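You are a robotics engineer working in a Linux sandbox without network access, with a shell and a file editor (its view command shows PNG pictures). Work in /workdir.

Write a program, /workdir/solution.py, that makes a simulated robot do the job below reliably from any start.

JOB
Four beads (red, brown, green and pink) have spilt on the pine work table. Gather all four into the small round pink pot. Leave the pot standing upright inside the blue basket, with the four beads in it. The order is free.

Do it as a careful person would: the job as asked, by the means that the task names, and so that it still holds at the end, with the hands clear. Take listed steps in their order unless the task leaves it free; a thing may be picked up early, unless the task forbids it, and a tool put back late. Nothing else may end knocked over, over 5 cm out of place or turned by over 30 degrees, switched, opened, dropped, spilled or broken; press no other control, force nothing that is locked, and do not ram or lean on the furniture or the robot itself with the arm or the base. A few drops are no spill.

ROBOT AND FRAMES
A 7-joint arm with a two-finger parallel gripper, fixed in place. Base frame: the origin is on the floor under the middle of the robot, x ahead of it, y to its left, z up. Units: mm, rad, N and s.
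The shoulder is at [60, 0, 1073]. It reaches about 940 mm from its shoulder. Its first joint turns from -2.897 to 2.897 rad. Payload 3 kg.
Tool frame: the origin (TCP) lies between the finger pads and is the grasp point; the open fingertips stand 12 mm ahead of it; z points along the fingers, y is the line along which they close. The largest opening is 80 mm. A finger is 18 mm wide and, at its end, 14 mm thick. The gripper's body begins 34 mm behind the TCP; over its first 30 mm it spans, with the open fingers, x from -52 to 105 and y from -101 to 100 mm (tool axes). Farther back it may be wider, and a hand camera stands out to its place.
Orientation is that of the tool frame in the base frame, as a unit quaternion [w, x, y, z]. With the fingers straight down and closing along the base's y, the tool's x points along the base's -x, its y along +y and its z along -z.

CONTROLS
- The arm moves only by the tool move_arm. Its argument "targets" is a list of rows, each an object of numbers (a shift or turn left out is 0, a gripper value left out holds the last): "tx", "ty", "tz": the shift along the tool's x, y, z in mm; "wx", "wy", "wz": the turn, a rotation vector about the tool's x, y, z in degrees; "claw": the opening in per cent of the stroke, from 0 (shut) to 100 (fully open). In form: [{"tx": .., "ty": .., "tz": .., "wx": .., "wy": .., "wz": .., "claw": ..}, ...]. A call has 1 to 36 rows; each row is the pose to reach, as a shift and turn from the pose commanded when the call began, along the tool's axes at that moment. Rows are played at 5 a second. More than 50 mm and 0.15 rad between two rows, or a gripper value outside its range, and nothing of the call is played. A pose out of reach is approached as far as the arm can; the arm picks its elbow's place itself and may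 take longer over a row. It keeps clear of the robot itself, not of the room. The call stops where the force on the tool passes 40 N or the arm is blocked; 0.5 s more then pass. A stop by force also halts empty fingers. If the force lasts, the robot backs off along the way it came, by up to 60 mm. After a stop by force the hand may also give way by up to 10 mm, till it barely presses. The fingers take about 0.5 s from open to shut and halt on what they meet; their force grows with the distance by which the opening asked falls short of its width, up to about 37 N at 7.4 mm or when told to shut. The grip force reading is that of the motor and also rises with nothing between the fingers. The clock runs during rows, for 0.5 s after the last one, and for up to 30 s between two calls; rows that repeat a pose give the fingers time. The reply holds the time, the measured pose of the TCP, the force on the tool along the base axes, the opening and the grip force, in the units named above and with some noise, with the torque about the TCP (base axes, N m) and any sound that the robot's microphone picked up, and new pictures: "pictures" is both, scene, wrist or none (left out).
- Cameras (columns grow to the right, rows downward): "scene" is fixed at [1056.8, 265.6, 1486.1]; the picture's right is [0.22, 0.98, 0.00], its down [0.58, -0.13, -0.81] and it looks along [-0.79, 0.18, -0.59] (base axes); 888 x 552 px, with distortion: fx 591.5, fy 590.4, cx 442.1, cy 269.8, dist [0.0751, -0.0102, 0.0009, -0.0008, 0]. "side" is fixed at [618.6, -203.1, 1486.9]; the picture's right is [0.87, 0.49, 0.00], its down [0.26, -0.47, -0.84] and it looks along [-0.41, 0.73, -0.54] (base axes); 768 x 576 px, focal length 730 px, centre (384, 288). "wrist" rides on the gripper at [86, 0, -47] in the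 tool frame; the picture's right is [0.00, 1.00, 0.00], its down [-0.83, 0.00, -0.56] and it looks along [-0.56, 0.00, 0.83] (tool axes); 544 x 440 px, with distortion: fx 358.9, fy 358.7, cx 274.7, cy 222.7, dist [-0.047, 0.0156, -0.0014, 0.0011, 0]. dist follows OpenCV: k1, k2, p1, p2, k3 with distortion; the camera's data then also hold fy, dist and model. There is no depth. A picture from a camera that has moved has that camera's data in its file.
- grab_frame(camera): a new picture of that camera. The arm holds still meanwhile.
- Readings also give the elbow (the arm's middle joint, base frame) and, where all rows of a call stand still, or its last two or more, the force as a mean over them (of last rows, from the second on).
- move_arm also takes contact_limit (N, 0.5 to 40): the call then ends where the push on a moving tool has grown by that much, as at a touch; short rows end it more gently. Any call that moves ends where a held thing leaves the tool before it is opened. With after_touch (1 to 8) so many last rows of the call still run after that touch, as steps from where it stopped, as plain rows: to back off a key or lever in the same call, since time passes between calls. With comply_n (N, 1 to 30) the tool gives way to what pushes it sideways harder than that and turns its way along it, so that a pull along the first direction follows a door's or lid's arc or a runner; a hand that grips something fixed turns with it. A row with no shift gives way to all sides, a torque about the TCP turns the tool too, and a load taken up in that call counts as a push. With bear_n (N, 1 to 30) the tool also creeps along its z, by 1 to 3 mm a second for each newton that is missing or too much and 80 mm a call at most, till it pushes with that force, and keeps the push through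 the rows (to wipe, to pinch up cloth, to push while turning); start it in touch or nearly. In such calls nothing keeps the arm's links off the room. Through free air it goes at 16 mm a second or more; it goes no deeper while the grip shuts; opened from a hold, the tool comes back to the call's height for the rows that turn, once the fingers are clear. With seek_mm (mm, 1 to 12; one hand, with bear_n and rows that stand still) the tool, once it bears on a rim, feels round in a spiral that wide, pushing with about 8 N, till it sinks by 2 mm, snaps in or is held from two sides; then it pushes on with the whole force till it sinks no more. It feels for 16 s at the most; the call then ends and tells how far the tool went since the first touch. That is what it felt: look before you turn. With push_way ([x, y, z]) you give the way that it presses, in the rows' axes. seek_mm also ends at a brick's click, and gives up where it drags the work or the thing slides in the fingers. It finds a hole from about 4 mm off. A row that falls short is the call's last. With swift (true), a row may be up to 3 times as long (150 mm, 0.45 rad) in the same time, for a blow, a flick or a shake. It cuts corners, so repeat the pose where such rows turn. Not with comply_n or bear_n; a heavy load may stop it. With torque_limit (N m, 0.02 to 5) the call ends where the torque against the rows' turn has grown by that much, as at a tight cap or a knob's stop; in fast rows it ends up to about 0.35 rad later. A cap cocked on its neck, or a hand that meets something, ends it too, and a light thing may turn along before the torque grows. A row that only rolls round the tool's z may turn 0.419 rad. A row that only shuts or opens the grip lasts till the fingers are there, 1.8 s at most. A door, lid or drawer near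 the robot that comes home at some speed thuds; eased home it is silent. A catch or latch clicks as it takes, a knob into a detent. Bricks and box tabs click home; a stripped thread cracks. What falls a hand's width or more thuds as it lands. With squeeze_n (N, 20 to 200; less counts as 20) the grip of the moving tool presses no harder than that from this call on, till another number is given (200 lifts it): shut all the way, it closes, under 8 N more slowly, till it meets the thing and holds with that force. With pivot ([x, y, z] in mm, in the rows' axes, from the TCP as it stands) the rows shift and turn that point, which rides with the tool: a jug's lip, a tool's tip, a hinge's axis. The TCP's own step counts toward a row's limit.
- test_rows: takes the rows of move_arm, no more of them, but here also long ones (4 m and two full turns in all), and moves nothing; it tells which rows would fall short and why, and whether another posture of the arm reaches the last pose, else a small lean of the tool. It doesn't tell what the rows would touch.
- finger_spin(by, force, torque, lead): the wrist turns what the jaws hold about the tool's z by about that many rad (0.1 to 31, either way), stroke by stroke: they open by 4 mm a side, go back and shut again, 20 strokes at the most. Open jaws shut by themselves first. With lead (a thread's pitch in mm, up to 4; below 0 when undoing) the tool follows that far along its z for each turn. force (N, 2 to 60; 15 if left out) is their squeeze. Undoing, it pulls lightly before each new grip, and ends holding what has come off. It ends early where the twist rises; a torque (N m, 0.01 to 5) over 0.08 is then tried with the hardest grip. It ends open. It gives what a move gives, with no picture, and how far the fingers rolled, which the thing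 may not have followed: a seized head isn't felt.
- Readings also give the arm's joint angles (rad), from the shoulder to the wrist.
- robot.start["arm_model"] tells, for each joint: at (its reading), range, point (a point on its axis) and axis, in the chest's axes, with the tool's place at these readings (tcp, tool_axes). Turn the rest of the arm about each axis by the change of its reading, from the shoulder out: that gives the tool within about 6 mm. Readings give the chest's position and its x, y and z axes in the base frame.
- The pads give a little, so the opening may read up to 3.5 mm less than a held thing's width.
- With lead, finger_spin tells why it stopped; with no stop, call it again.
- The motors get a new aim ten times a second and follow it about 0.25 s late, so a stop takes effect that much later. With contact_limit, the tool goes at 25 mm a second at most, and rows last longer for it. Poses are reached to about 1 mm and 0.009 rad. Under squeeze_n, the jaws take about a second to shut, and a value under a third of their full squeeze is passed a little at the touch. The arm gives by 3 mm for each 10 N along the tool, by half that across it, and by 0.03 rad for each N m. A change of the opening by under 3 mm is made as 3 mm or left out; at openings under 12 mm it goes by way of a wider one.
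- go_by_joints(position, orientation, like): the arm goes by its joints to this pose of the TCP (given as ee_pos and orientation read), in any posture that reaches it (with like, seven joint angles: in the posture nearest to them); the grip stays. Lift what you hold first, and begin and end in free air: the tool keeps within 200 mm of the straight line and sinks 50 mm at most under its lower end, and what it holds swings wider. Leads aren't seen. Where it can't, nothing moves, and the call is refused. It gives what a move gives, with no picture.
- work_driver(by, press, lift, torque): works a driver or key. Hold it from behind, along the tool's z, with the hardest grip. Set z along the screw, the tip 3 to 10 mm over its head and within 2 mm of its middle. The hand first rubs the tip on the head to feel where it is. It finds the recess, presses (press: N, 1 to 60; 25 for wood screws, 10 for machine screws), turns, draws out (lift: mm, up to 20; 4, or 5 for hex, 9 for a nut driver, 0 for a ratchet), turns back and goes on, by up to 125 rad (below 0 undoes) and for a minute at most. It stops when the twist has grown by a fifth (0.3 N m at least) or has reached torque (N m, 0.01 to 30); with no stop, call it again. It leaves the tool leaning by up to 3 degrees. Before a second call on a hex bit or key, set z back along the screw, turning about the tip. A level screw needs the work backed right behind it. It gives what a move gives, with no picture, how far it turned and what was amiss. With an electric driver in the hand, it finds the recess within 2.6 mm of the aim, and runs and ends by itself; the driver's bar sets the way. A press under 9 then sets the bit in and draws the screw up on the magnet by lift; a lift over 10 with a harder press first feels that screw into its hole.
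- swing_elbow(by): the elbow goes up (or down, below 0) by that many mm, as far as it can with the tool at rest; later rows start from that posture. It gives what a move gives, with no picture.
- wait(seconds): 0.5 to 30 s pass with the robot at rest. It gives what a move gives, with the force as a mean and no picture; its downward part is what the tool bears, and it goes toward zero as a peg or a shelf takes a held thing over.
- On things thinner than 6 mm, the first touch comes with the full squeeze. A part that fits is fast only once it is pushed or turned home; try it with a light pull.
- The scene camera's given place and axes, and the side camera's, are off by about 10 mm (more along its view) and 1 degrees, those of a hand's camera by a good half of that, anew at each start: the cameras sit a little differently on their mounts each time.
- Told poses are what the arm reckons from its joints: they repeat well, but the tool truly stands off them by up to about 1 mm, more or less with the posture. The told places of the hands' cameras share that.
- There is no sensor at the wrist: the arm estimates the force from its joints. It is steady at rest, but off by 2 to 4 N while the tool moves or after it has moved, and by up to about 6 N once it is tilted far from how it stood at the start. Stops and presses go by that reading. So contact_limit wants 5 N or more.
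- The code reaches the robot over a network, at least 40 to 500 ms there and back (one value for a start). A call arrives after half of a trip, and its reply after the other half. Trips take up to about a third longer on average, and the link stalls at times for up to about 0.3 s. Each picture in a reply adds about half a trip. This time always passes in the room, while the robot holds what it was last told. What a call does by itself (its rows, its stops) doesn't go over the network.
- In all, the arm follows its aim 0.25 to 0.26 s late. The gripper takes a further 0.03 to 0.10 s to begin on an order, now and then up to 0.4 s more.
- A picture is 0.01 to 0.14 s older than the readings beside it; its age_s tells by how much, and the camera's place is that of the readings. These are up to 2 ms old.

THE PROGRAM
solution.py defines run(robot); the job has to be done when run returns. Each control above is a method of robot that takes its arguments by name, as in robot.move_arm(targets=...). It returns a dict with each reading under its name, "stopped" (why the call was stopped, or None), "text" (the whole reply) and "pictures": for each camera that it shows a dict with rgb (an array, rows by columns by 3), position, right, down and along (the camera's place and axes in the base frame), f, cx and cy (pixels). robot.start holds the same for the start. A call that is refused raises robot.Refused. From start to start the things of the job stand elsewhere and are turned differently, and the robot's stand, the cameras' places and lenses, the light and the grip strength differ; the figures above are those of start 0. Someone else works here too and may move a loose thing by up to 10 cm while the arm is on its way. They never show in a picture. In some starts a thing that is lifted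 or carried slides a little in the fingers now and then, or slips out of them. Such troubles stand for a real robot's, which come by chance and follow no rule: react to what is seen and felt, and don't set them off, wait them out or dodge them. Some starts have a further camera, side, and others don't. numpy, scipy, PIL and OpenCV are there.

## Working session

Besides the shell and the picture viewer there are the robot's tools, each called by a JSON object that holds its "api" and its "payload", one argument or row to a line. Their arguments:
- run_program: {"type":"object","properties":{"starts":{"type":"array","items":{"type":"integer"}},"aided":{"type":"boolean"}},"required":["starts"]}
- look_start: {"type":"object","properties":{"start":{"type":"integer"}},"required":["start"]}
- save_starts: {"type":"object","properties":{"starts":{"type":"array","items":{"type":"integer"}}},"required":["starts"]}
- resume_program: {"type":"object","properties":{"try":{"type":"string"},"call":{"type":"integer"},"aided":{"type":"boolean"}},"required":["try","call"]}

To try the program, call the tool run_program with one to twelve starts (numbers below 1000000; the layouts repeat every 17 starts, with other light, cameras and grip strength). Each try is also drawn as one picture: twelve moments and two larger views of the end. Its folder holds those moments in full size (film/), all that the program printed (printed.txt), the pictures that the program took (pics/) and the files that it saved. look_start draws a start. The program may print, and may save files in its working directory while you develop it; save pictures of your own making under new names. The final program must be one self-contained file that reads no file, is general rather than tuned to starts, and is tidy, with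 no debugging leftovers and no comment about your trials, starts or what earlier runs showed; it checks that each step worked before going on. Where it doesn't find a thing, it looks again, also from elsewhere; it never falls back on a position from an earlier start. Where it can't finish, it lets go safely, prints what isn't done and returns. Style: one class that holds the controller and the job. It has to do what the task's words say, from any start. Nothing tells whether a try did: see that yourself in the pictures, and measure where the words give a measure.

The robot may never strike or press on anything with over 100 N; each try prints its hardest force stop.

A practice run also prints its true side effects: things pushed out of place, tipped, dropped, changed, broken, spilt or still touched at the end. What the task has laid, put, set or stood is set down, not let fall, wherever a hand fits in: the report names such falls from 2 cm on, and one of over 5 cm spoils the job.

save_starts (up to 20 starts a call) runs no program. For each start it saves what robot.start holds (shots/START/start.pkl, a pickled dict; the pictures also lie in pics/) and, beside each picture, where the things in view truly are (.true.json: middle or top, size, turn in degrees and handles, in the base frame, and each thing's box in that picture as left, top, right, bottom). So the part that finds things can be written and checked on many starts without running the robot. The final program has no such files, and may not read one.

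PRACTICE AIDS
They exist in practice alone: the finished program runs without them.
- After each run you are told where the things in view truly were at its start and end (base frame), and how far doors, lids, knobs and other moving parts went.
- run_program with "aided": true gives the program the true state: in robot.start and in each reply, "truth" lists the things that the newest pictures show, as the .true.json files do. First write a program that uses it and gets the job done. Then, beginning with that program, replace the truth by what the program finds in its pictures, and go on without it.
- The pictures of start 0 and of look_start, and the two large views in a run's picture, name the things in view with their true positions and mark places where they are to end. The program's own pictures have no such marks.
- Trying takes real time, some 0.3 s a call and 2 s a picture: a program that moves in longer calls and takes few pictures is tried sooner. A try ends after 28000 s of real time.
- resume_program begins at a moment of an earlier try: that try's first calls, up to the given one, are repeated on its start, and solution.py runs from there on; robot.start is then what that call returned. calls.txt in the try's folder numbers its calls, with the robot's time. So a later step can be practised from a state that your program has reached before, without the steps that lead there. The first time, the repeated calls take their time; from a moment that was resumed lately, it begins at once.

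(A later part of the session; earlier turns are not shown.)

{"api": "run_program", "payload": {
  "starts": [23,68,74,75,76,79,80,83]
}}

```text
start 23: the program ran to its end; ended at 373 s after 163 calls; force stops 0; side effects: none; picture: runs/019_start23/film.png
truly, at the start (base frame, mm): big bead middle [672.0, 459.0, 768.0], turned 40.0 degrees; bead pot middle [562.0, 372.0, 780.0], turned 133.0 degrees; big bead middle [359.0, 362.0, 768.0], turned -4.0 degrees; big bead middle [327.0, 499.0, 768.0], turned -66.0 degrees; big bead middle [458.0, 493.0, 768.0], turned 85.0 degrees; blue basket top [180.0, 899.0, 764.0], turned -32.0 degrees
truly, at the end (base frame, mm): big bead middle [157.0, 879.0, 777.0], turned -163.0 degrees; bead pot middle [165.0, 859.0, 784.0], turned -146.0 degrees; big bead middle [179.0, 856.0, 776.0], turned -53.0 degrees; big bead middle [151.0, 848.0, 776.0], turned -144.0 degrees; big bead middle [162.0, 862.0, 776.0], turned -140.0 degrees; blue basket top [184.0, 896.0, 764.0], turned -31.0 degrees; plastic basket middle [184.0, 896.0, 812.0], turned -31.0 degrees; cleaning bowl middle [-170.0, 952.0, 891.0], turned -90.0 degrees; small cable plug middle [407.0, 974.0, 763.0], turned 50.0 degrees; charging cable middle [408.0, 967.0, 762.0]; large cable plug middle [447.0, 917.0, 763.0], turned -5.0 degrees; card box middle [410.0, 630.0, 770.0], turned -52.0 degrees; bubble blower toy middle [531.0, 783.0, 776.0], turned 80.0 degrees; orange toy trigger middle [525.0, 763.0, 775.0], slid to -0.0 (shut 0.0, open 5.0)
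truly, parts that move: orange toy trigger slides from 0 (shut) to 5 (open) mm: -0 at the start, -0 to -0 on the way, -0 at the end; red stapler arm turns from 0 (shut) to 6 (open) degrees: -0 at the start, -0 to -0 on the way, -0 at the end; grey remote swing button slides from 0 (shut) to 2 (open) mm: -0 at the start, -0 to -0 on the way, -0 at the end; grey remote mode button slides from 0 (shut) to 2 (open) mm: -0 at the start, -0 to -0 on the way, -0 at the end
Done: the pot is in the basket with its four beads.

start 68: the program ran to its end; ended at 401 s after 164 calls; force stops 0; side effects: none; picture: runs/019_start68/film.png
truly, at the start (base frame, mm): big bead middle [392.0, 363.0, 768.0], turned 20.0 degrees; bead pot middle [233.0, 494.0, 780.0], turned -36.0 degrees; big bead middle [631.0, 569.0, 768.0], turned 14.0 degrees; big bead middle [136.0, 509.0, 768.0], turned -140.0 degrees; big bead middle [188.0, 362.0, 768.0], turned -166.0 degrees; blue basket top [42.0, 873.0, 764.0], turned 0.0 degrees
truly, at the end (base frame, mm): big bead middle [55.0, 793.0, 777.0], turned 7.0 degrees; bead pot middle [54.0, 819.0, 784.0], turned -54.0 degrees; big bead middle [69.0, 832.0, 776.0], turned 123.0 degrees; big bead middle [35.0, 825.0, 776.0], turned -9.0 degrees; big bead middle [51.0, 811.0, 776.0], turned 145.0 degrees; blue basket top [45.0, 870.0, 764.0], turned -1.0 degrees; plastic basket middle [45.0, 870.0, 812.0], turned -1.0 degrees; card box middle [260.0, 680.0, 770.0], turned -52.0 degrees; large cable plug middle [297.0, 967.0, 763.0], turned -5.0 degrees; bubble blower toy middle [381.0, 833.0, 776.0], turned 80.0 degrees; charging cable middle [258.0, 1017.0, 762.0]; small cable plug middle [257.0, 1024.0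, 763.0], turned 50.0 degrees; orange toy trigger middle [375.0, 813.0, 775.0], slid to -0.0 (shut 0.0, open 5.0); black charger middle [378.0, 673.0, 771.0], turned -70.0 degrees; cleaning bowl middle [-320.0, 1002.0, 891.0], turned -90.0 degrees
truly, parts that move: orange toy trigger slides from 0 (shut) to 5 (open) mm: -0 at the start, -0 to -0 on the way, -0 at the end; red stapler arm turns from 0 (shut) to 6 (open) degrees: -0 at the start, -0 to -0 on the way, -0 at the end; grey remote swing button slides from 0 (shut) to 2 (open) mm: -0 at the start, -0 to -0 on the way, -0 at the end; grey remote mode button slides from 0 (shut) to 2 (open) mm: -0 at the start, -0 to -0 on the way, -0 at the end; grey remote timer button slides from 0 (shut) to 2 (open) mm: -0 at the start, -0 to -0 on the way, -0 at the end
Done: the pot is in the basket with its four beads.

start 74: the program ran to its end; ended at 376 s after 162 calls; force stops 0; side effects: none; picture: runs/019_start74/film.png
truly, at the start (base frame, mm): big bead middle [672.0, 459.0, 768.0], turned 40.0 degrees; bead pot middle [562.0, 372.0, 780.0], turned 133.0 degrees; big bead middle [359.0, 362.0, 768.0], turned -4.0 degrees; big bead middle [327.0, 499.0, 768.0], turned -66.0 degrees; big bead middle [458.0, 493.0, 768.0], turned 85.0 degrees; blue basket top [180.0, 899.0, 764.0], turned -32.0 degrees
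truly, at the end (base frame, mm): big bead middle [196.0, 959.0, 777.0], turned 166.0 degrees; bead pot middle [194.0, 932.0, 784.0], turned 176.0 degrees; big bead middle [206.0, 920.0, 776.0], turned -94.0 degrees; big bead middle [175.0, 930.0, 776.0], turned -21.0 degrees; big bead middle [193.0, 941.0, 776.0], turned 17.0 degrees; blue basket top [181.0, 895.0, 764.0], turned -31.0 degrees; plastic basket middle [181.0, 895.0, 812.0], turned -31.0 degrees; small cable plug middle [407.0, 974.0, 763.0], turned 50.0 degrees; charging cable middle [408.0, 967.0, 762.0]; large cable plug middle [447.0, 917.0, 763.0], turned -5.0 degrees; cleaning bowl middle [-170.0, 952.0, 891.0], turned -90.0 degrees; card box middle [410.0, 630.0, 770.0], turned -52.0 degrees; bubble blower toy middle [531.0, 783.0, 776.0], turned 80.0 degrees; orange toy trigger middle [525.0, 763.0, 775.0], slid to -0.0 (shut 0.0, open 5.0)
truly, parts that move: orange toy trigger slides from 0 (shut) to 5 (open) mm: -0 at the start, -0 to -0 on the way, -0 at the end; red stapler arm turns from 0 (shut) to 6 (open) degrees: -0 at the start, -0 to -0 on the way, -0 at the end; grey remote mode button slides from 0 (shut) to 2 (open) mm: -0 at the start, -0 to -0 on the way, -0 at the end; grey remote swing button slides from 0 (shut) to 2 (open) mm: -0 at the start, -0 to -0 on the way, -0 at the end; grey remote timer button slides from 0 (shut) to 2 (open) mm: -0 at the start, -0 to -0 on the way, -0 at the end
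Done: the pot is in the basket with its four beads.

start 75: the program ran to its end; ended at 399 s after 193 calls; force stops 0; side effects: none; picture: runs/019_start75/film.png
truly, at the start (base frame, mm): big bead middle [607.0, 435.0, 768.0], turned -108.0 degrees; bead pot middle [747.0, 442.0, 780.0], turned 139.0 degrees; big bead middle [696.0, 329.0, 768.0], turned 29.0 degrees; big bead middle [614.0, 312.0, 768.0], turned -34.0 degrees; big bead middle [305.0, 333.0, 768.0], turned -5.0 degrees; blue basket top [343.0, 850.0, 764.0], turned 4.0 degrees; card box middle [510.0, 580.0, 770.0], turned -52.0 degrees
truly, at the end (base frame, mm): big bead middle [340.0, 887.0, 776.0], turned -94.0 degrees; bead pot middle [332.0, 885.0, 784.0], turned 167.0 degrees; big bead middle [321.0, 876.0, 776.0], turned 56.0 degrees; big bead middle [356.0, 896.0, 777.0], turned 105.0 degrees; big bead middle [314.0, 900.0, 776.0], turned -156.0 degrees; blue basket top [340.0, 849.0, 764.0], turned 4.0 degrees; plastic basket middle [340.0, 849.0, 812.0], turned 4.0 degrees; small cable plug middle [507.0, 924.0, 763.0], turned 50.0 degrees; charging cable middle [508.0, 917.0, 762.0]; large cable plug middle [547.0, 867.0, 763.0], turned -5.0 degrees; bubble blower toy middle [631.0, 733.0, 776.0], turned 80.0 degrees; cleaning bowl middle [-70.0, 902.0, 891.0], turned -90.0 degrees; card box middle [510.0, 580.0, 770.0], turned -52.0 degrees; orange toy trigger middle [625.0, 713.0, 775.0], slid to -0.0 (shut 0.0, open 5.0)
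truly, parts that move: orange toy trigger slides from 0 (shut) to 5 (open) mm: -0 at the start, -0 to -0 on the way, -0 at the end; red stapler arm turns from 0 (shut) to 6 (open) degrees: -0 at the start, -0 to -0 on the way, -0 at the end; grey remote power button slides from 0 (shut) to 2 (open) mm: -0 at the start, -0 to -0 on the way, -0 at the end; grey remote mode button slides from 0 (shut) to 2 (open) mm: -0 at the start, -0 to -0 on the way, -0 at the end; blue pencil case lid turns from 0 (shut) to 170 (open) degrees: -0 at the start, -0 to -0 on the way, -0 at the end
Setback: the red bead slipped out of the fingers.
Setback: the brown bead is not under the hand.
Setback: the pink bead slipped out of the fingers.
Done: the pot is in the basket with its four beads.

start 76: the program ran to its end; ended at 277 s after 128 calls; force stops 0; side effects: none; picture: runs/019_start76/film.png
truly, at the start (base frame, mm): big bead middle [484.0, 615.0, 768.0], turned -2.0 degrees; bead pot middle [444.0, 413.0, 780.0], turned -56.0 degrees; big bead middle [640.0, 501.0, 768.0], turned 30.0 degrees; big bead middle [284.0, 564.0, 768.0], turned 7.0 degrees; big bead middle [292.0, 400.0, 768.0], turned -109.0 degrees; blue basket top [31.0, 778.0, 764.0], turned 101.0 degrees
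truly, at the end (base frame, mm): big bead middle [55.0, 797.0, 777.0], turned -148.0 degrees; bead pot middle [73.0, 780.0, 784.0], turned -120.0 degrees; big bead middle [82.0, 762.0, 777.0], turned -145.0 degrees; big bead middle [87.0, 782.0, 776.0], turned -121.0 degrees; big bead middle [68.0, 778.0, 776.0], turned 20.0 degrees; blue basket top [31.0, 778.0, 764.0], turned 101.0 degrees; plastic basket middle [31.0, 778.0, 812.0], turned 101.0 degrees; card box middle [260.0, 680.0, 770.0], turned -52.0 degrees; bubble blower toy middle [381.0, 833.0, 776.0], turned 80.0 degrees; black charger middle [378.0, 673.0, 771.0], turned -70.0 degrees; orange toy trigger middle [375.0, 813.0, 775.0], slid to -0.0 (shut 0.0, open 5.0); large cable plug middle [297.0, 967.0, 763.0], turned -5.0 degrees; charging cable middle [258.0, 1017.0, 762.0]; small cable plug middle [257.0, 1024.0, 763.0], turned 50.0 degrees
truly, parts that move: orange toy trigger slides from 0 (shut) to 5 (open) mm: -0 at the start, -0 to -0 on the way, -0 at the end; red stapler arm turns from 0 (shut) to 6 (open) degrees: -0 at the start, -0 to -0 on the way, -0 at the end; grey remote swing button slides from 0 (shut) to 2 (open) mm: -0 at the start, -0 to -0 on the way, -0 at the end; grey remote mode button slides from 0 (shut) to 2 (open) mm: -0 at the start, -0 to -0 on the way, -0 at the end; grey remote timer button slides from 0 (shut) to 2 (open) mm: -0 at the start, -0 to -0 on the way, -0 at the end; grey remote fan button slides from 0 (shut) to 2 (open) mm: -0 at the start, -0 to -0 on the way, -0 at the end; blue pencil case lid turns from 0 (shut) to 170 (open) degrees: -0 at the start, -0 to -0 on the way, -0 at the end
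Done: the pot is in the basket with its four beads.

start 79: the program ran to its end; ended at 377 s after 173 calls; force stops 0; side effects: none; picture: runs/019_start79/film.png
truly, at the start (base frame, mm): big bead middle [656.0, 418.0, 768.0], turned -110.0 degrees; bead pot middle [519.0, 376.0, 780.0], turned -24.0 degrees; big bead middle [489.0, 502.0, 768.0], turned -171.0 degrees; big bead middle [316.0, 347.0, 768.0], turned -162.0 degrees; big bead middle [331.0, 486.0, 768.0], turned -2.0 degrees; blue basket top [297.0, 828.0, 764.0], turned 144.0 degrees
truly, at the end (base frame, mm): big bead middle [328.0, 879.0, 777.0], turned -29.0 degrees; bead pot middle [315.0, 857.0, 784.0], turned 44.0 degrees; big bead middle [332.0, 854.0, 776.0], turned -109.0 degrees; big bead middle [301.0, 874.0, 777.0], turned -21.0 degrees; big bead middle [315.0, 862.0, 777.0], turned -8.0 degrees; blue basket top [298.0, 822.0, 764.0], turned 144.0 degrees; plastic basket middle [298.0, 822.0, 812.0], turned 144.0 degrees; small cable plug middle [507.0, 924.0, 763.0], turned 50.0 degrees; charging cable middle [508.0, 917.0, 762.0]; large cable plug middle [547.0, 867.0, 763.0], turned -5.0 degrees; cleaning bowl middle [-70.0, 902.0, 891.0], turned -90.0 degrees; card box middle [510.0, 580.0, 770.0], turned -52.0 degrees; bubble blower toy middle [631.0, 733.0, 776.0], turned 80.0 degrees; orange toy trigger middle [625.0, 713.0, 775.0], slid to -0.0 (shut 0.0, open 5.0)
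truly, parts that move: orange toy trigger slides from 0 (shut) to 5 (open) mm: -0 at the start, -0 to -0 on the way, -0 at the end; red stapler arm turns from 0 (shut) to 6 (open) degrees: -0 at the start, -0 to -0 on the way, -0 at the end; grey remote mode button slides from 0 (shut) to 2 (open) mm: -0 at the start, -0 to -0 on the way, -0 at the end; grey remote swing button slides from 0 (shut) to 2 (open) mm: -0 at the start, -0 to -0 on the way, -0 at the end
Setback: the red bead slipped out of the fingers.
Done: the pot is in the basket with its four beads.

start 80: the program ran to its end; ended at 385 s after 159 calls; force stops 0; side effects: none; picture: runs/019_start80/film.png
truly, at the start (base frame, mm): big bead middle [408.0, 466.0, 768.0], turned 12.0 degrees; bead pot middle [512.0, 435.0, 780.0], turned -4.0 degrees; big bead middle [742.0, 344.0, 768.0], turned 149.0 degrees; big bead middle [175.0, 493.0, 768.0], turned -76.0 degrees; big bead middle [227.0, 458.0, 768.0], turned 46.0 degrees; blue basket top [217.0, 893.0, 764.0], turned 179.0 degrees; card box middle [460.0, 580.0, 770.0], turned -52.0 degrees
truly, at the end (base frame, mm): big bead middle [222.0, 863.0, 776.0], turned 44.0 degrees; bead pot middle [219.0, 854.0, 784.0], turned 60.0 degrees; big bead middle [209.0, 844.0, 776.0], turned 38.0 degrees; big bead middle [203.0, 861.0, 776.0], turned 39.0 degrees; big bead middle [227.0, 845.0, 776.0], turned 90.0 degrees; blue basket top [219.0, 894.0, 764.0], turned 179.0 degrees; plastic basket middle [219.0, 894.0, 812.0], turned 179.0 degrees; cleaning bowl middle [-120.0, 902.0, 891.0], turned -90.0 degrees; small cable plug middle [457.0, 924.0, 763.0], turned 50.0 degrees; charging cable middle [458.0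, 917.0, 762.0]; large cable plug middle [497.0, 867.0, 763.0], turned -5.0 degrees; card box middle [460.0, 580.0, 770.0], turned -52.0 degrees; bubble blower toy middle [581.0, 733.0, 776.0], turned 80.0 degrees
truly, parts that move: orange toy trigger slides from 0 (shut) to 5 (open) mm: -0 at the start, -0 to -0 on the way, -0 at the end; blue pencil case lid turns from 0 (shut) to 170 (open) degrees: -0 at the start, -0 to -0 on the way, -0 at the end; red stapler arm turns from 0 (shut) to 6 (open) degrees: -0 at the start, -0 to -0 on the way, -0 at the end; grey remote mode button slides from 0 (shut) to 2 (open) mm: -0 at the start, -0 to -0 on the way, -0 at the end; grey remote swing button slides from 0 (shut) to 2 (open) mm: -0 at the start, -0 to -0 on the way, -0 at the end
Done: the pot is in the basket with its four beads.

start 83: the program ran to its end; ended at 369 s after 155 calls; force stops 0; side effects: none; picture: runs/019_start83/film.png
truly, at the start (base frame, mm): big bead middle [573.0, 371.0, 768.0], turned 126.0 degrees; bead pot middle [195.0, 434.0, 780.0], turned -127.0 degrees; big bead middle [458.0, 300.0, 768.0], turned -3.0 degrees; big bead middle [495.0, 275.0, 768.0], turned 154.0 degrees; big bead middle [331.0, 340.0, 768.0], turned 148.0 degrees; blue basket top [178.0, 749.0, 764.0], turned -56.0 degrees; plastic basket middle [178.0, 749.0, 812.0], turned -56.0 degrees; card box middle [410.0, 580.0, 770.0], turned -52.0 degrees
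truly, at the end (base frame, mm): big bead middle [143.0, 745.0, 777.0], turned 22.0 degrees; bead pot middle [146.0, 720.0, 784.0], turned 149.0 degrees; big bead middle [131.0, 713.0, 776.0], turned 80.0 degrees; big bead middle [159.0, 714.0, 776.0], turned -124.0 degrees; big bead middle [143.0, 726.0, 776.0], turned 71.0 degrees; blue basket top [177.0, 750.0, 764.0], turned -58.0 degrees; plastic basket middle [177.0, 750.0, 812.0], turned -58.0 degrees; cleaning bowl middle [-170.0, 902.0, 891.0], turned -90.0 degrees; card box middle [410.0, 580.0, 770.0], turned -52.0 degrees; small cable plug middle [407.0, 924.0, 763.0], turned 50.0 degrees; charging cable middle [408.0, 917.0, 762.0]; large cable plug middle [447.0, 867.0, 763.0], turned -5.0 degrees
truly, parts that move: orange toy trigger slides from 0 (shut) to 5 (open) mm: -0 at the start, -0 to -0 on the way, -0 at the end; red stapler arm turns from 0 (shut) to 6 (open) degrees: -0 at the start, -0 to -0 on the way, -0 at the end; blue pencil case lid turns from 0 (shut) to 170 (open) degrees: -0 at the start, -0 to -0 on the way, -0 at the end; grey remote mode button slides from 0 (shut) to 2 (open) mm: -0 at the start, -0 to -0 on the way, -0 at the end; grey remote swing button slides from 0 (shut) to 2 (open) mm: -0 at the start, -0 to -0 on the way, -0 at the end
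Done: the pot is in the basket with its four beads.
```

```bash
cd /workdir && cat runs/019_start75/trace.txt | cut -c1-190; echo; grep -h -B3 -A4 Setback runs/019_start79/trace.txt | cut -c1-190; grep -h "STOP\|SHORT\|SOUND\|test:" runs/019_*/trace.txt | cut -c1-200; grep -h "  basket \[" runs/019_*/trace.txt
```

```text
  calibrate 765.21 [ 4.5  4.5  1.9  0.1  0.7 -0.1] {'pot': array([746.3, 441.2]), 'red': array([607., 435.]), 'brown': array([694.8, 328.3]), 'green': array([613.8, 310.9]), 'pink': array([3
  calibrate 760.27 [ 8.2  0.9  5.8 -0.3  0.2 -0.3] {'pot': array([747.3, 442. ]), 'red': array([607.6, 434.9]), 'brown': array([696.1, 329.1]), 'green': array([614.6, 312.5]), 'pink': array(
  calibrate 760.22 [ 8.2  0.9  5.9 -0.3  0.2 -0.3] {'pot': array([747.3, 442. ]), 'red': array([607.6, 434.9]), 'brown': array([696.1, 329.1]), 'green': array([614.6, 312.5]), 'pink': array(
  [25] surveyed 9 [345.1 852.6 760.2   2.4]
  [38 t=101.2] take red [ 606.9  434.9  774.4 -150.1   -0.3    0.1] 18.1 [607.1 435.2 760.2   0. ]
   STOP call 40 [685.7, 444.6, 821.7] 0.0 stopped in row 8: the held thing left the tool; the commanded pose is now the measured one
Setback: the red bead slipped out of the fingers.
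  [41] let_go [ 685.6  444.3  821.3 -150.1   -0.     6.2]
  [44] in pot [747.1 442.3 760.2   0. ] {}
Setback: the brown bead is not under the hand.
  [51] let_go [ 696.2  329.3  816.1 -160.1    0.     0.1]
  [54] in pot [747.1 442.1 760.2   0. ] {}
  [63 t=146.2] take green [614.1 312.8 774.4 140.    0.2  -0.2] 18.0 [614.4 312.6 760.2   0. ]
  [69] let_go [756.2 442.1 783.9 179.9   0.2  12.2]
  [72] in pot [747.3 442.5 760.2   0. ] {'green': array([27.5, -3.6])}
  [81 t=179.9] take pink [305.2 333.9 774.7 170.1  -0.1  -0.2] 18.2 [305.2 333.6 760.2   0. ]
   STOP call 83 [512.6, 422.4, 803.8] 0.0 stopped in row 18: the held thing left the tool; the commanded pose is now the measured one
Setback: the pink bead slipped out of the fingers.
  [84] let_go [512.5 422.3 803.6 175.1   0.1   6. ]
  [87] in pot [747.3 442.3 760.2   0. ] {'green': array([27.5, -3.6])}
  [96 t=207.6] take red [ 660.6  442.8  774.1 -179.7   -0.2    0.3] 18.0 [660.4 443.  760.2   0. ]
  [102] let_go [752.9 441.7 782.5 179.9  -0.   11.6]
  [105] in pot [747.2 442.3 760.2   0. ] {'red': array([ 6.1, -0.4]), 'green': array([28. , -3.7])}
  [114 t=238.9] take brown [ 607.4  357.9  774.7 -179.9    0.5    0.1] 17.3 [607.6 358.2 760.2   0. ]
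  [120] let_go [730.5 441.2 798.6 179.8   0.3  12.1]
  [123] in pot [747.3 442.3 760.2   0. ] {'brown': array([-12.3,  -0.5]), 'red': array([ 6.5, -0.5]), 'green': array([27.9, -3.6])}
  [132 t=269.7] take pink [ 519.5  423.7  773.7 -159.8    0.     0.1] 18.0 [519.9 424.3 760.2   0. ]
  [138] let_go [ 742.8  447.3  796.1 -164.9    0.1   12. ]
  [141] in pot [747.1 442.3 760.2   0. ] {'brown': array([-12.8,  -3.5]), 'red': array([ 9. , -3.6]), 'green': array([27.7, -3.7]), 'pink': array([-9.3, 21.6])}
  basket [343.6 849.2 760.2 183.4] -> [312.  754.3 760.2 183.4]
  [149 t=304.9] take basket [ 350.6  716.3  859.1 -176.2  -10.6    0.4] 3.7 [343.6 849.2 760.2 183.4]
  [151] let_go [ 320.5  621.6  859.2 -176.8  -11.3   -0.3]
  [158] in pot [747.5 442.4 760.2   0. ] {'brown': array([-12.6,  -3.5]), 'red': array([ 9. , -3.6]), 'green': array([27.8, -3.7]), 'pink': array([-9.4, 21.6])}
  [165 t=334.4] take pot [735.1 403.4 790.2 160.3  -5.   19.7] 3.6 [747.3 441.8 760.2   0. ]
  [173] let_go [ 312.4  752.6  793.8 -168.9   -4.8   19.7]
  [176] in pot [305.  793.3 764.2   0. ] {'brown': array([-9.5, -9.8]), 'red': array([8.7, 0. ]), 'green': array([24.5, 10.2]), 'pink': array([-16.9,  12.7])}
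  [184 t=377.8] take basket [ 323.7  624.7  858.9 -175.7  -10.3    0. ] 3.8 [312.8 756.7 760.2 184.5]
  [186] let_go [ 351.1  716.2  860.1 -176.2  -11.4    0.1]
  [191] in pot [331.7 885.3 764.2   0. ] {'brown': array([-9.5, -9.2]), 'red': array([8.4, 0.8]), 'green': array([24.5, 11.2]), 'pink': array([-17. ,  13.5])}
  [192] let_go [ 315.1  850.4  900.1 -117.2   -0.3   30.3]
Done: the pot is in the basket with its four beads.
cpu 33

  [25] surveyed 9 [297.5 830.2 760.1 -35.6]
  [38 t=100.3] take red [654.3 417.1 774.2 179.8  -0.1  -0. ] 16.8 [654.5 417.5 760.1   0. ]
   STOP call 40 [577.1, 394.1, 822.2] 0.0 stopped in row 8: the held thing left the tool; the commanded pose is now the measured one
Setback: the red bead slipped out of the fingers.
  [41] let_go [577.1 394.  822.  179.9  -0.    7.6]
  [44] in pot [518.2 375.7 760.1   0. ] {}
  [54 t=135.7] take brown [488.7 502.9 775.7  70.1  -0.  -12. ] 17.2 [488.7 501.9 760.1   0. ]
  [60] let_go [513.4 367.7 784.4  60.    0.   12.2]
   STOP call 40 [685.7, 444.6, 821.7] 0.0 stopped in row 8: the held thing left the tool; the commanded pose is now the measured one
   STOP call 83 [512.6, 422.4, 803.8] 0.0 stopped in row 18: the held thing left the tool; the commanded pose is now the measured one
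   STOP call 40 [577.1, 394.1, 822.2] 0.0 stopped in row 8: the held thing left the tool; the commanded pose is now the measured one
   STOP call 151 [264.6, 719.0, 797.1] 3.8 stopped in row 13: the force on the tool changed by as much as was asked; the commanded pose now lies on the r
  basket [179.9 899.  760.3 -31.2] -> [158.7 740.4 760.3 -31.2]
  basket [ 40.4 871.  760.   -0.5] -> [ 42.2 791.  760.   -0.5]
  basket [179.6 897.  760.1 -31.5] -> [158.5 738.4 760.1 -31.5]
  basket [343.6 849.2 760.2 183.4] -> [312.  754.3 760.2 183.4]
  basket [ 32.3 778.  760.4  99.4] -> [ 32.3 778.  760.4  99.4]
  basket [294.5 826.4 760.1 144.1] -> [264.5 720.6 760.1 144.1]
  basket [217.1 894.6 761.   -1.2] -> [194.6 766.6 761.   -1.2]
  basket [175.9 747.5 759.9 122.3] -> [180.3 707.7 759.9 122.3]
```

View /workdir/runs/019_start75/film.png

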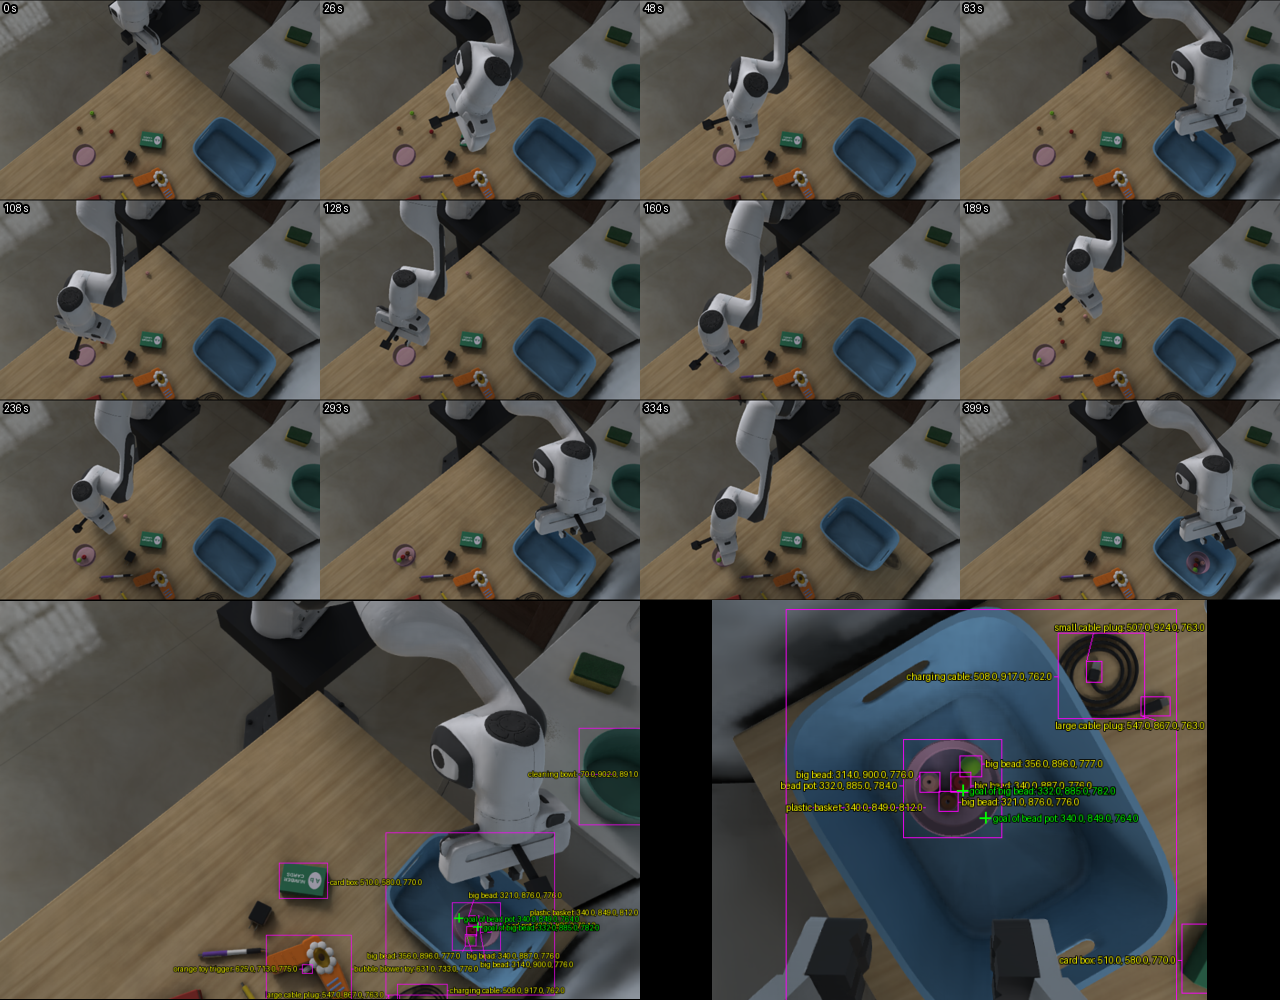

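{"api": "run_program", "payload": {
  "starts": [69,70,71,72,73,77,78,81,82,84]
}}

```text
start 69: the program ran to its end; ended at 301 s after 132 calls; force stops 0; side effects: none; picture: runs/020_start69/film.png
truly, at the start (base frame, mm): big bead middle [702.0, 506.0, 768.0], turned 39.0 degrees; bead pot middle [477.0, 448.0, 780.0], turned 124.0 degrees; big bead middle [681.0, 415.0, 768.0], turned 24.0 degrees; big bead middle [260.0, 519.0, 768.0], turned -64.0 degrees; big bead middle [481.0, 260.0, 768.0], turned -107.0 degrees; blue basket top [228.0, 726.0, 764.0], turned -24.0 degrees
truly, at the end (base frame, mm): big bead middle [268.0, 751.0, 777.0], turned -173.0 degrees; bead pot middle [254.0, 774.0, 784.0], turned 158.0 degrees; big bead middle [270.0, 788.0, 777.0], turned 179.0 degrees; big bead middle [251.0, 790.0, 777.0], turned 155.0 degrees; big bead middle [275.0, 770.0, 777.0], turned 117.0 degrees; blue basket top [237.0, 734.0, 764.0], turned -20.0 degrees; plastic basket middle [237.0, 734.0, 812.0], turned -20.0 degrees; card box middle [460.0, 580.0, 770.0], turned -52.0 degrees; large cable plug middle [497.0, 867.0, 763.0], turned -5.0 degrees; small cable plug middle [457.0, 924.0, 763.0], turned 50.0 degrees; charging cable middle [458.0, 917.0, 762.0]; bubble blower toy middle [581.0, 733.0, 776.0], turned 80.0 degrees; orange toy trigger middle [575.0, 713.0, 775.0], slid to -0.0 (shut 0.0, open 5.0); black charger middle [578.0, 573.0, 771.0], turned -70.0 degrees
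truly, parts that move: orange toy trigger slides from 0 (shut) to 5 (open) mm: -0 at the start, -0 to -0 on the way, -0 at the end; red stapler arm turns from 0 (shut) to 6 (open) degrees: -0 at the start, -0 to -0 on the way, -0 at the end; grey remote mode button slides from 0 (shut) to 2 (open) mm: -0 at the start, -0 to -0 on the way, -0 at the end; grey remote swing button slides from 0 (shut) to 2 (open) mm: -0 at the start, -0 to -0 on the way, -0 at the end; grey remote timer button slides from 0 (shut) to 2 (open) mm: -0 at the start, -0 to -0 on the way, -0 at the end
Done: the pot is in the basket with its four beads.

start 70: the program ran to its end; ended at 343 s after 130 calls; force stops 0; side effects: none; picture: runs/020_start70/film.png
truly, at the start (base frame, mm): big bead middle [691.0, 412.0, 768.0], turned 170.0 degrees; bead pot middle [347.0, 318.0, 780.0], turned 24.0 degrees; big bead middle [834.0, 220.0, 768.0], turned 44.0 degrees; big bead middle [477.0, 239.0, 768.0], turned 167.0 degrees; big bead middle [483.0, 513.0, 768.0], turned 153.0 degrees; blue basket top [331.0, 781.0, 764.0], turned -144.0 degrees; plastic basket middle [331.0, 781.0, 812.0], turned -144.0 degrees; card box middle [560.0, 480.0, 770.0], turned -52.0 degrees
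truly, at the end (base frame, mm): big bead middle [332.0, 815.0, 776.0], turned -153.0 degrees; bead pot middle [308.0, 815.0, 784.0], turned 54.0 degrees; big bead middle [301.0, 802.0, 776.0], turned -27.0 degrees; big bead middle [294.0, 823.0, 776.0], turned -92.0 degrees; big bead middle [313.0, 815.0, 776.0], turned -160.0 degrees; blue basket top [331.0, 781.0, 764.0], turned -144.0 degrees; plastic basket middle [331.0, 781.0, 812.0], turned -144.0 degrees; cleaning bowl middle [-20.0, 802.0, 891.0], turned -90.0 degrees; small cable plug middle [557.0, 824.0, 763.0], turned 50.0 degrees; charging cable middle [558.0, 817.0, 762.0]; large cable plug middle [597.0, 767.0, 763.0], turned -5.0 degrees
truly, parts that move: orange toy trigger slides from 0 (shut) to 5 (open) mm: -0 at the start, -0 to -0 on the way, -0 at the end; red stapler arm turns from 0 (shut) to 6 (open) degrees: -0 at the start, -0 to -0 on the way, -0 at the end; grey remote swing button slides from 0 (shut) to 2 (open) mm: -0 at the start, -0 to -0 on the way, -0 at the end; grey remote mode button slides from 0 (shut) to 2 (open) mm: -0 at the start, -0 to -0 on the way, -0 at the end; grey remote timer button slides from 0 (shut) to 2 (open) mm: -0 at the start, -0 to -0 on the way, -0 at the end; blue pencil case lid turns from 0 (shut) to 170 (open) degrees: -0 at the start, -0 to -0 on the way, -0 at the end
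Done: the pot is in the basket with its four beads.

start 71: the program ran to its end; ended at 322 s after 132 calls; force stops 0; side effects: none; picture: runs/020_start71/film.png
truly, at the start (base frame, mm): big bead middle [725.0, 451.0, 768.0], turned -154.0 degrees; bead pot middle [626.0, 362.0, 780.0], turned 109.0 degrees; big bead middle [598.0, 474.0, 768.0], turned 112.0 degrees; big bead middle [64.0, 401.0, 768.0], turned 170.0 degrees; big bead middle [267.0, 576.0, 768.0], turned 2.0 degrees; blue basket top [167.0, 779.0, 764.0], turned 25.0 degrees
truly, at the end (base frame, mm): big bead middle [189.0, 759.0, 776.0], turned -72.0 degrees; bead pot middle [190.0, 747.0, 784.0], turned -162.0 degrees; big bead middle [185.0, 733.0, 776.0], turned 73.0 degrees; big bead middle [174.0, 748.0, 776.0], turned -19.0 degrees; big bead middle [201.0, 745.0, 776.0], turned 48.0 degrees; blue basket top [167.0, 779.0, 764.0], turned 25.0 degrees; plastic basket middle [167.0, 779.0, 812.0], turned 25.0 degrees; card box middle [410.0, 580.0, 770.0], turned -52.0 degrees; small cable plug middle [407.0, 924.0, 763.0], turned 50.0 degrees; charging cable middle [408.0, 917.0, 762.0]; cleaning bowl middle [-170.0, 902.0, 891.0], turned -90.0 degrees; large cable plug middle [447.0, 867.0, 763.0], turned -5.0 degrees; bubble blower toy middle [531.0, 733.0, 776.0], turned 80.0 degrees; orange toy trigger middle [525.0, 713.0, 775.0], slid to -0.0 (shut 0.0, open 5.0)
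truly, parts that move: orange toy trigger slides from 0 (shut) to 5 (open) mm: -0 at the start, -0 to -0 on the way, -0 at the end; red stapler arm turns from 0 (shut) to 6 (open) degrees: -0 at the start, -0 to -0 on the way, -0 at the end; grey remote mode button slides from 0 (shut) to 2 (open) mm: -0 at the start, -0 to -0 on the way, -0 at the end; grey remote swing button slides from 0 (shut) to 2 (open) mm: -0 at the start, -0 to -0 on the way, -0 at the end; grey remote timer button slides from 0 (shut) to 2 (open) mm: -0 at the start, -0 to -0 on the way, -0 at the end; grey remote fan button slides from 0 (shut) to 2 (open) mm: -0 at the start, -0 to -0 on the way, -0 at the end
Done: the pot is in the basket with its four beads.

start 72: the program ran to its end; ended at 285 s after 132 calls; force stops 0; side effects: none; picture: runs/020_start72/film.png
truly, at the start (base frame, mm): big bead middle [870.0, 318.0, 768.0], turned -156.0 degrees; bead pot middle [713.0, 349.0, 780.0], turned -5.0 degrees; big bead middle [529.0, 286.0, 768.0], turned -120.0 degrees; big bead middle [613.0, 388.0, 768.0], turned 135.0 degrees; big bead middle [288.0, 296.0, 768.0], turned -72.0 degrees; blue basket top [286.0, 781.0, 764.0], turned 15.0 degrees
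truly, at the end (base frame, mm): big bead middle [297.0, 730.0, 776.0], turned -75.0 degrees; bead pot middle [299.0, 745.0, 784.0], turned 40.0 degrees; big bead middle [303.0, 759.0, 776.0], turned -77.0 degrees; big bead middle [313.0, 743.0, 776.0], turned -77.0 degrees; big bead middle [288.0, 748.0, 776.0], turned 133.0 degrees; blue basket top [286.0, 781.0, 764.0], turned 15.0 degrees; plastic basket middle [286.0, 781.0, 812.0], turned 15.0 degrees; card box middle [510.0, 580.0, 770.0], turned -52.0 degrees; charging cable middle [508.0, 917.0, 762.0]; cleaning bowl middle [-70.0, 902.0, 891.0], turned -90.0 degrees; large cable plug middle [547.0, 867.0, 763.0], turned -5.0 degrees; bubble blower toy middle [631.0, 733.0, 776.0], turned 80.0 degrees; orange toy trigger middle [625.0, 713.0, 775.0], slid to -0.0 (shut 0.0, open 5.0)
truly, parts that move: orange toy trigger slides from 0 (shut) to 5 (open) mm: -0 at the start, -0 to -0 on the way, -0 at the end; red stapler arm turns from 0 (shut) to 6 (open) degrees: -0 at the start, -0 to -0 on the way, -0 at the end; grey remote swing button slides from 0 (shut) to 2 (open) mm: -0 at the start, -0 to -0 on the way, -0 at the end; grey remote mode button slides from 0 (shut) to 2 (open) mm: -0 at the start, -0 to -0 on the way, -0 at the end; blue pencil case lid turns from 0 (shut) to 170 (open) degrees: -0 at the start, -0 to -0 on the way, -0 at the end
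Done: the pot is in the basket with its four beads.

start 73: the program ran to its end; ended at 319 s after 131 calls; force stops 0; side effects: none; picture: runs/020_start73/film.png
truly, at the start (base frame, mm): big bead middle [475.0, 329.0, 768.0], turned 60.0 degrees; bead pot middle [736.0, 438.0, 780.0], turned -101.0 degrees; big bead middle [548.0, 361.0, 768.0], turned 41.0 degrees; big bead middle [183.0, 431.0, 768.0], turned -10.0 degrees; big bead middle [299.0, 261.0, 768.0], turned 5.0 degrees; blue basket top [268.0, 766.0, 764.0], turned 23.0 degrees; card box middle [510.0, 580.0, 770.0], turned -52.0 degrees
truly, at the end (base frame, mm): big bead middle [262.0, 813.0, 776.0], turned 145.0 degrees; bead pot middle [252.0, 801.0, 784.0], turned -53.0 degrees; big bead middle [241.0, 787.0, 776.0], turned 92.0 degrees; big bead middle [241.0, 808.0, 777.0], turned -74.0 degrees; big bead middle [256.0, 795.0, 776.0], turned 138.0 degrees; blue basket top [268.0, 766.0, 764.0], turned 23.0 degrees; plastic basket middle [268.0, 766.0, 812.0], turned 23.0 degrees; cleaning bowl middle [-70.0, 902.0, 891.0], turned -90.0 degrees; charging cable middle [508.0, 917.0, 762.0]; large cable plug middle [547.0, 867.0, 763.0], turned -5.0 degrees; card box middle [510.0, 580.0, 770.0], turned -52.0 degrees
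truly, parts that move: orange toy trigger slides from 0 (shut) to 5 (open) mm: -0 at the start, -0 to -0 on the way, -0 at the end; red stapler arm turns from 0 (shut) to 6 (open) degrees: -0 at the start, -0 to -0 on the way, -0 at the end; grey remote power button slides from 0 (shut) to 2 (open) mm: -0 at the start, -0 to -0 on the way, -0 at the end; grey remote mode button slides from 0 (shut) to 2 (open) mm: -0 at the start, -0 to -0 on the way, -0 at the end; grey remote timer button slides from 0 (shut) to 2 (open) mm: -0 at the start, -0 to -0 on the way, -0 at the end; blue pencil case lid turns from 0 (shut) to 170 (open) degrees: -0 at the start, -0 to -0 on the way, -0 at the end
Done: the pot is in the basket with its four beads.

start 77: the program ran to its end; ended at 328 s after 129 calls; force stops 0; side effects: none; picture: runs/020_start77/film.png
truly, at the start (base frame, mm): big bead middle [438.0, 259.0, 768.0], turned -69.0 degrees; bead pot middle [680.0, 432.0, 780.0], turned -86.0 degrees; big bead middle [636.0, 360.0, 768.0], turned -51.0 degrees; big bead middle [213.0, 371.0, 768.0], turned 108.0 degrees; big bead middle [516.0, 482.0, 768.0], turned -102.0 degrees; blue basket top [224.0, 686.0, 764.0], turned -154.0 degrees
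truly, at the end (base frame, mm): big bead middle [223.0, 717.0, 776.0], turned 8.0 degrees; bead pot middle [212.0, 724.0, 784.0], turned -9.0 degrees; big bead middle [203.0, 728.0, 776.0], turned 32.0 degrees; big bead middle [219.0, 740.0, 776.0], turned 20.0 degrees; big bead middle [207.0, 708.0, 776.0], turned -92.0 degrees; blue basket top [224.0, 686.0, 764.0], turned -154.0 degrees; plastic basket middle [224.0, 686.0, 812.0], turned -154.0 degrees; card box middle [460.0, 580.0, 770.0], turned -52.0 degrees; large cable plug middle [497.0, 867.0, 763.0], turned -5.0 degrees; charging cable middle [458.0, 917.0, 762.0]; small cable plug middle [457.0, 924.0, 763.0], turned 50.0 degrees; bubble blower toy middle [581.0, 733.0, 776.0], turned 80.0 degrees; orange toy trigger middle [575.0, 713.0, 775.0], slid to -0.0 (shut 0.0, open 5.0); black charger middle [578.0, 573.0, 771.0], turned -70.0 degrees; cleaning bowl middle [-120.0, 902.0, 891.0], turned -90.0 degrees
truly, parts that move: orange toy trigger slides from 0 (shut) to 5 (open) mm: -0 at the start, -0 to -0 on the way, -0 at the end; red stapler arm turns from 0 (shut) to 6 (open) degrees: -0 at the start, -0 to -0 on the way, -0 at the end; grey remote mode button slides from 0 (shut) to 2 (open) mm: -0 at the start, -0 to -0 on the way, -0 at the end; grey remote swing button slides from 0 (shut) to 2 (open) mm: -0 at the start, -0 to -0 on the way, -0 at the end; grey remote timer button slides from 0 (shut) to 2 (open) mm: -0 at the start, -0 to -0 on the way, -0 at the end
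Done: the pot is in the basket with its four beads.

start 78: the program ran to its end; ended at 288 s after 131 calls; force stops 0; side effects: none; picture: runs/020_start78/film.png
truly, at the start (base frame, mm): big bead middle [626.0, 15.0, 768.0], turned -90.0 degrees; bead pot middle [548.0, -115.0, 780.0], turned 59.0 degrees; big bead middle [718.0, -67.0, 768.0], turned 178.0 degrees; big bead middle [432.0, 4.0, 768.0], turned -19.0 degrees; big bead middle [472.0, 194.0, 768.0], turned -159.0 degrees; blue basket top [665.0, 347.0, 764.0], turned 130.0 degrees
truly, at the end (base frame, mm): big bead middle [696.0, 365.0, 776.0], turned 11.0 degrees; bead pot middle [690.0, 377.0, 784.0], turned 164.0 degrees; big bead middle [686.0, 404.0, 777.0], turned -1.0 degrees; big bead middle [679.0, 382.0, 776.0], turned 42.0 degrees; big bead middle [702.0, 388.0, 776.0], turned -29.0 degrees; blue basket top [665.0, 347.0, 764.0], turned 130.0 degrees; plastic basket middle [665.0, 347.0, 812.0], turned 130.0 degrees; cleaning bowl middle [553.0, 723.0, 891.0], turned -135.0 degrees; card box middle [735.0, 85.0, 770.0], turned -97.0 degrees; small cable plug middle [976.0, 331.0, 763.0], turned 5.0 degrees; charging cable middle [972.0, 325.0, 762.0]; large cable plug middle [964.0, 262.0, 763.0], turned -50.0 degrees; bubble blower toy middle [929.0, 108.0, 776.0], turned 35.0 degrees
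truly, parts that move: orange toy trigger slides from 0 (shut) to 5 (open) mm: -0 at the start, -0 to -0 on the way, -0 at the end; red stapler arm turns from 0 (shut) to 6 (open) degrees: -0 at the start, -0 to -0 on the way, -0 at the end; blue pencil case lid turns from 0 (shut) to 170 (open) degrees: -0 at the start, -0 to -0 on the way, -0 at the end
Done: the pot is in the basket with its four beads.

start 81: the program did not end by itself; ended at 129 s after 59 calls; force stops 0; side effects: bead pot bead2 is still touched; picture: runs/020_start81/film.png
truly, at the start (base frame, mm): big bead middle [686.0, 307.0, 768.0], turned -147.0 degrees; bead pot middle [562.0, 414.0, 780.0], turned 97.0 degrees; big bead middle [755.0, 435.0, 768.0], turned 29.0 degrees; big bead middle [310.0, 310.0, 768.0], turned -53.0 degrees; big bead middle [477.0, 312.0, 768.0], turned 32.0 degrees; blue basket top [279.0, 632.0, 764.0], turned -8.0 degrees; card box middle [460.0, 580.0, 770.0], turned -52.0 degrees; plastic basket middle [279.0, 632.0, 812.0], turned -8.0 degrees; black charger middle [578.0, 573.0, 771.0], turned -70.0 degrees
truly, at the end (base frame, mm): big bead middle [539.0, 429.0, 773.0], turned -142.0 degrees; bead pot middle [562.0, 414.0, 780.0], turned 97.0 degrees; big bead middle [741.0, 382.0, 768.0], turned 33.0 degrees; big bead middle [310.0, 310.0, 768.0], turned -53.0 degrees; big bead middle [477.0, 312.0, 768.0], turned 32.0 degrees; blue basket top [279.0, 632.0, 764.0], turned -8.0 degrees; red stapler arm middle [808.0, 584.0, 792.0], turned to -0.0 degrees (shut 0.0, open 6.0); stapler middle [805.0, 585.0, 772.0], turned -25.0 degrees; ballpoint pen middle [658.0, 588.0, 764.0], turned -40.0 degrees; black charger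 middle [578.0, 573.0, 771.0], turned -70.0 degrees; bottle stopper middle [920.0, 628.0, 781.0], turned -20.0 degrees; ballpoint pen middle [690.0, 710.0, 764.0], turned -97.0 degrees; grey remote swing button middle [787.0, 716.0, 779.0], slid to -0.0 (shut 0.0, open 2.0); card box middle [460.0, 580.0, 770.0], turned -52.0 degrees; grey remote timer button middle [805.0, 728.0, 779.0], slid to -0.0 (shut 0.0, open 2.0); grey remote mode button middle [776.0, 733.0, 779.0], slid to -0.0 (shut 0.0, open 2.0)
truly, parts that move: orange toy trigger slides from 0 (shut) to 5 (open) mm: -0 at the start, -0 to -0 on the way, -0 at the end; red stapler arm turns from 0 (shut) to 6 (open) degrees: -0 at the start, -0 to -0 on the way, -0 at the end; grey remote swing button slides from 0 (shut) to 2 (open) mm: -0 at the start, -0 to -0 on the way, -0 at the end; grey remote mode button slides from 0 (shut) to 2 (open) mm: -0 at the start, -0 to -0 on the way, -0 at the end; grey remote timer button slides from 0 (shut) to 2 (open) mm: -0 at the start, -0 to -0 on the way, -0 at the end

start 82: the program did not end by itself; ended at 159 s after 71 calls; force stops 0; side effects: bead pot bead3 is still touched; picture: runs/020_start82/film.png
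truly, at the start (base frame, mm): big bead middle [432.0, 326.0, 768.0], turned 171.0 degrees; bead pot middle [601.0, 326.0, 780.0], turned 90.0 degrees; big bead middle [680.0, 274.0, 768.0], turned -69.0 degrees; big bead middle [510.0, 278.0, 768.0], turned -123.0 degrees; big bead middle [195.0, 264.0, 768.0], turned 18.0 degrees; blue basket top [202.0, 705.0, 764.0], turned -8.0 degrees; card box middle [460.0, 580.0, 770.0], turned -52.0 degrees
truly, at the end (base frame, mm): big bead middle [594.0, 335.0, 772.0], turned 142.0 degrees; bead pot middle [600.0, 326.0, 780.0], turned 90.0 degrees; big bead middle [598.0, 309.0, 772.0], turned 91.0 degrees; big bead middle [509.0, 279.0, 768.0], turned -124.0 degrees; big bead middle [195.0, 264.0, 768.0], turned 18.0 degrees; blue basket top [202.0, 705.0, 764.0], turned -8.0 degrees; black charger middle [578.0, 573.0, 771.0], turned -70.0 degrees; card box middle [460.0, 580.0, 770.0], turned -52.0 degrees; ballpoint pen middle [658.0, 588.0, 764.0], turned -40.0 degrees; stapler middle [805.0, 585.0, 772.0], turned -25.0 degrees; red stapler arm middle [808.0, 584.0, 792.0], turned to -0.0 degrees (shut 0.0, open 6.0); orange toy trigger middle [575.0, 713.0, 775.0], slid to -0.0 (shut 0.0, open 5.0); bubble blower toy middle [581.0, 733.0, 776.0], turned 80.0 degrees
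truly, parts that move: orange toy trigger slides from 0 (shut) to 5 (open) mm: -0 at the start, -0 to -0 on the way, -0 at the end; red stapler arm turns from 0 (shut) to 6 (open) degrees: -0 at the start, -0 to -0 on the way, -0 at the end; grey remote mode button slides from 0 (shut) to 2 (open) mm: -0 at the start, -0 to -0 on the way, -0 at the end; grey remote swing button slides from 0 (shut) to 2 (open) mm: -0 at the start, -0 to -0 on the way, -0 at the end

start 84: the program ran to its end; ended at 295 s after 126 calls; force stops 0; side effects: none; picture: runs/020_start84/film.png
truly, at the start (base frame, mm): big bead middle [751.0, 469.0, 768.0], turned -155.0 degrees; bead pot middle [422.0, 442.0, 780.0], turned -48.0 degrees; big bead middle [518.0, 306.0, 768.0], turned 8.0 degrees; big bead middle [262.0, 481.0, 768.0], turned 8.0 degrees; big bead middle [235.0, 323.0, 768.0], turned -144.0 degrees; blue basket top [247.0, 675.0, 764.0], turned 7.0 degrees
truly, at the end (base frame, mm): big bead middle [240.0, 643.0, 776.0], turned -160.0 degrees; bead pot middle [255.0, 639.0, 784.0], turned -89.0 degrees; big bead middle [280.0, 633.0, 777.0], turned -91.0 degrees; big bead middle [247.0, 615.0, 776.0], turned -31.0 degrees; big bead middle [263.0, 643.0, 776.0], turned -67.0 degrees; blue basket top [247.0, 675.0, 764.0], turned 7.0 degrees; plastic basket middle [247.0, 675.0, 812.0], turned 7.0 degrees; card box middle [460.0, 580.0, 770.0], turned -52.0 degrees; bubble blower toy middle [581.0, 733.0, 776.0], turned 80.0 degrees; black charger middle [578.0, 573.0, 771.0], turned -70.0 degrees; orange toy trigger middle [575.0, 713.0, 775.0], slid to -0.0 (shut 0.0, open 5.0); large cable plug middle [497.0, 867.0, 763.0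], turned -5.0 degrees
truly, parts that move: orange toy trigger slides from 0 (shut) to 5 (open) mm: -0 at the start, -0 to -0 on the way, -0 at the end; red stapler arm turns from 0 (shut) to 6 (open) degrees: -0 at the start, -0 to -0 on the way, -0 at the end; grey remote swing button slides from 0 (shut) to 2 (open) mm: -0 at the start, -0 to -0 on the way, -0 at the end; grey remote mode button slides from 0 (shut) to 2 (open) mm: -0 at the start, -0 to -0 on the way, -0 at the end; grey remote timer button slides from 0 (shut) to 2 (open) mm: -0 at the start, -0 to -0 on the way, -0 at the end
Done: the pot is in the basket with its four beads.
```

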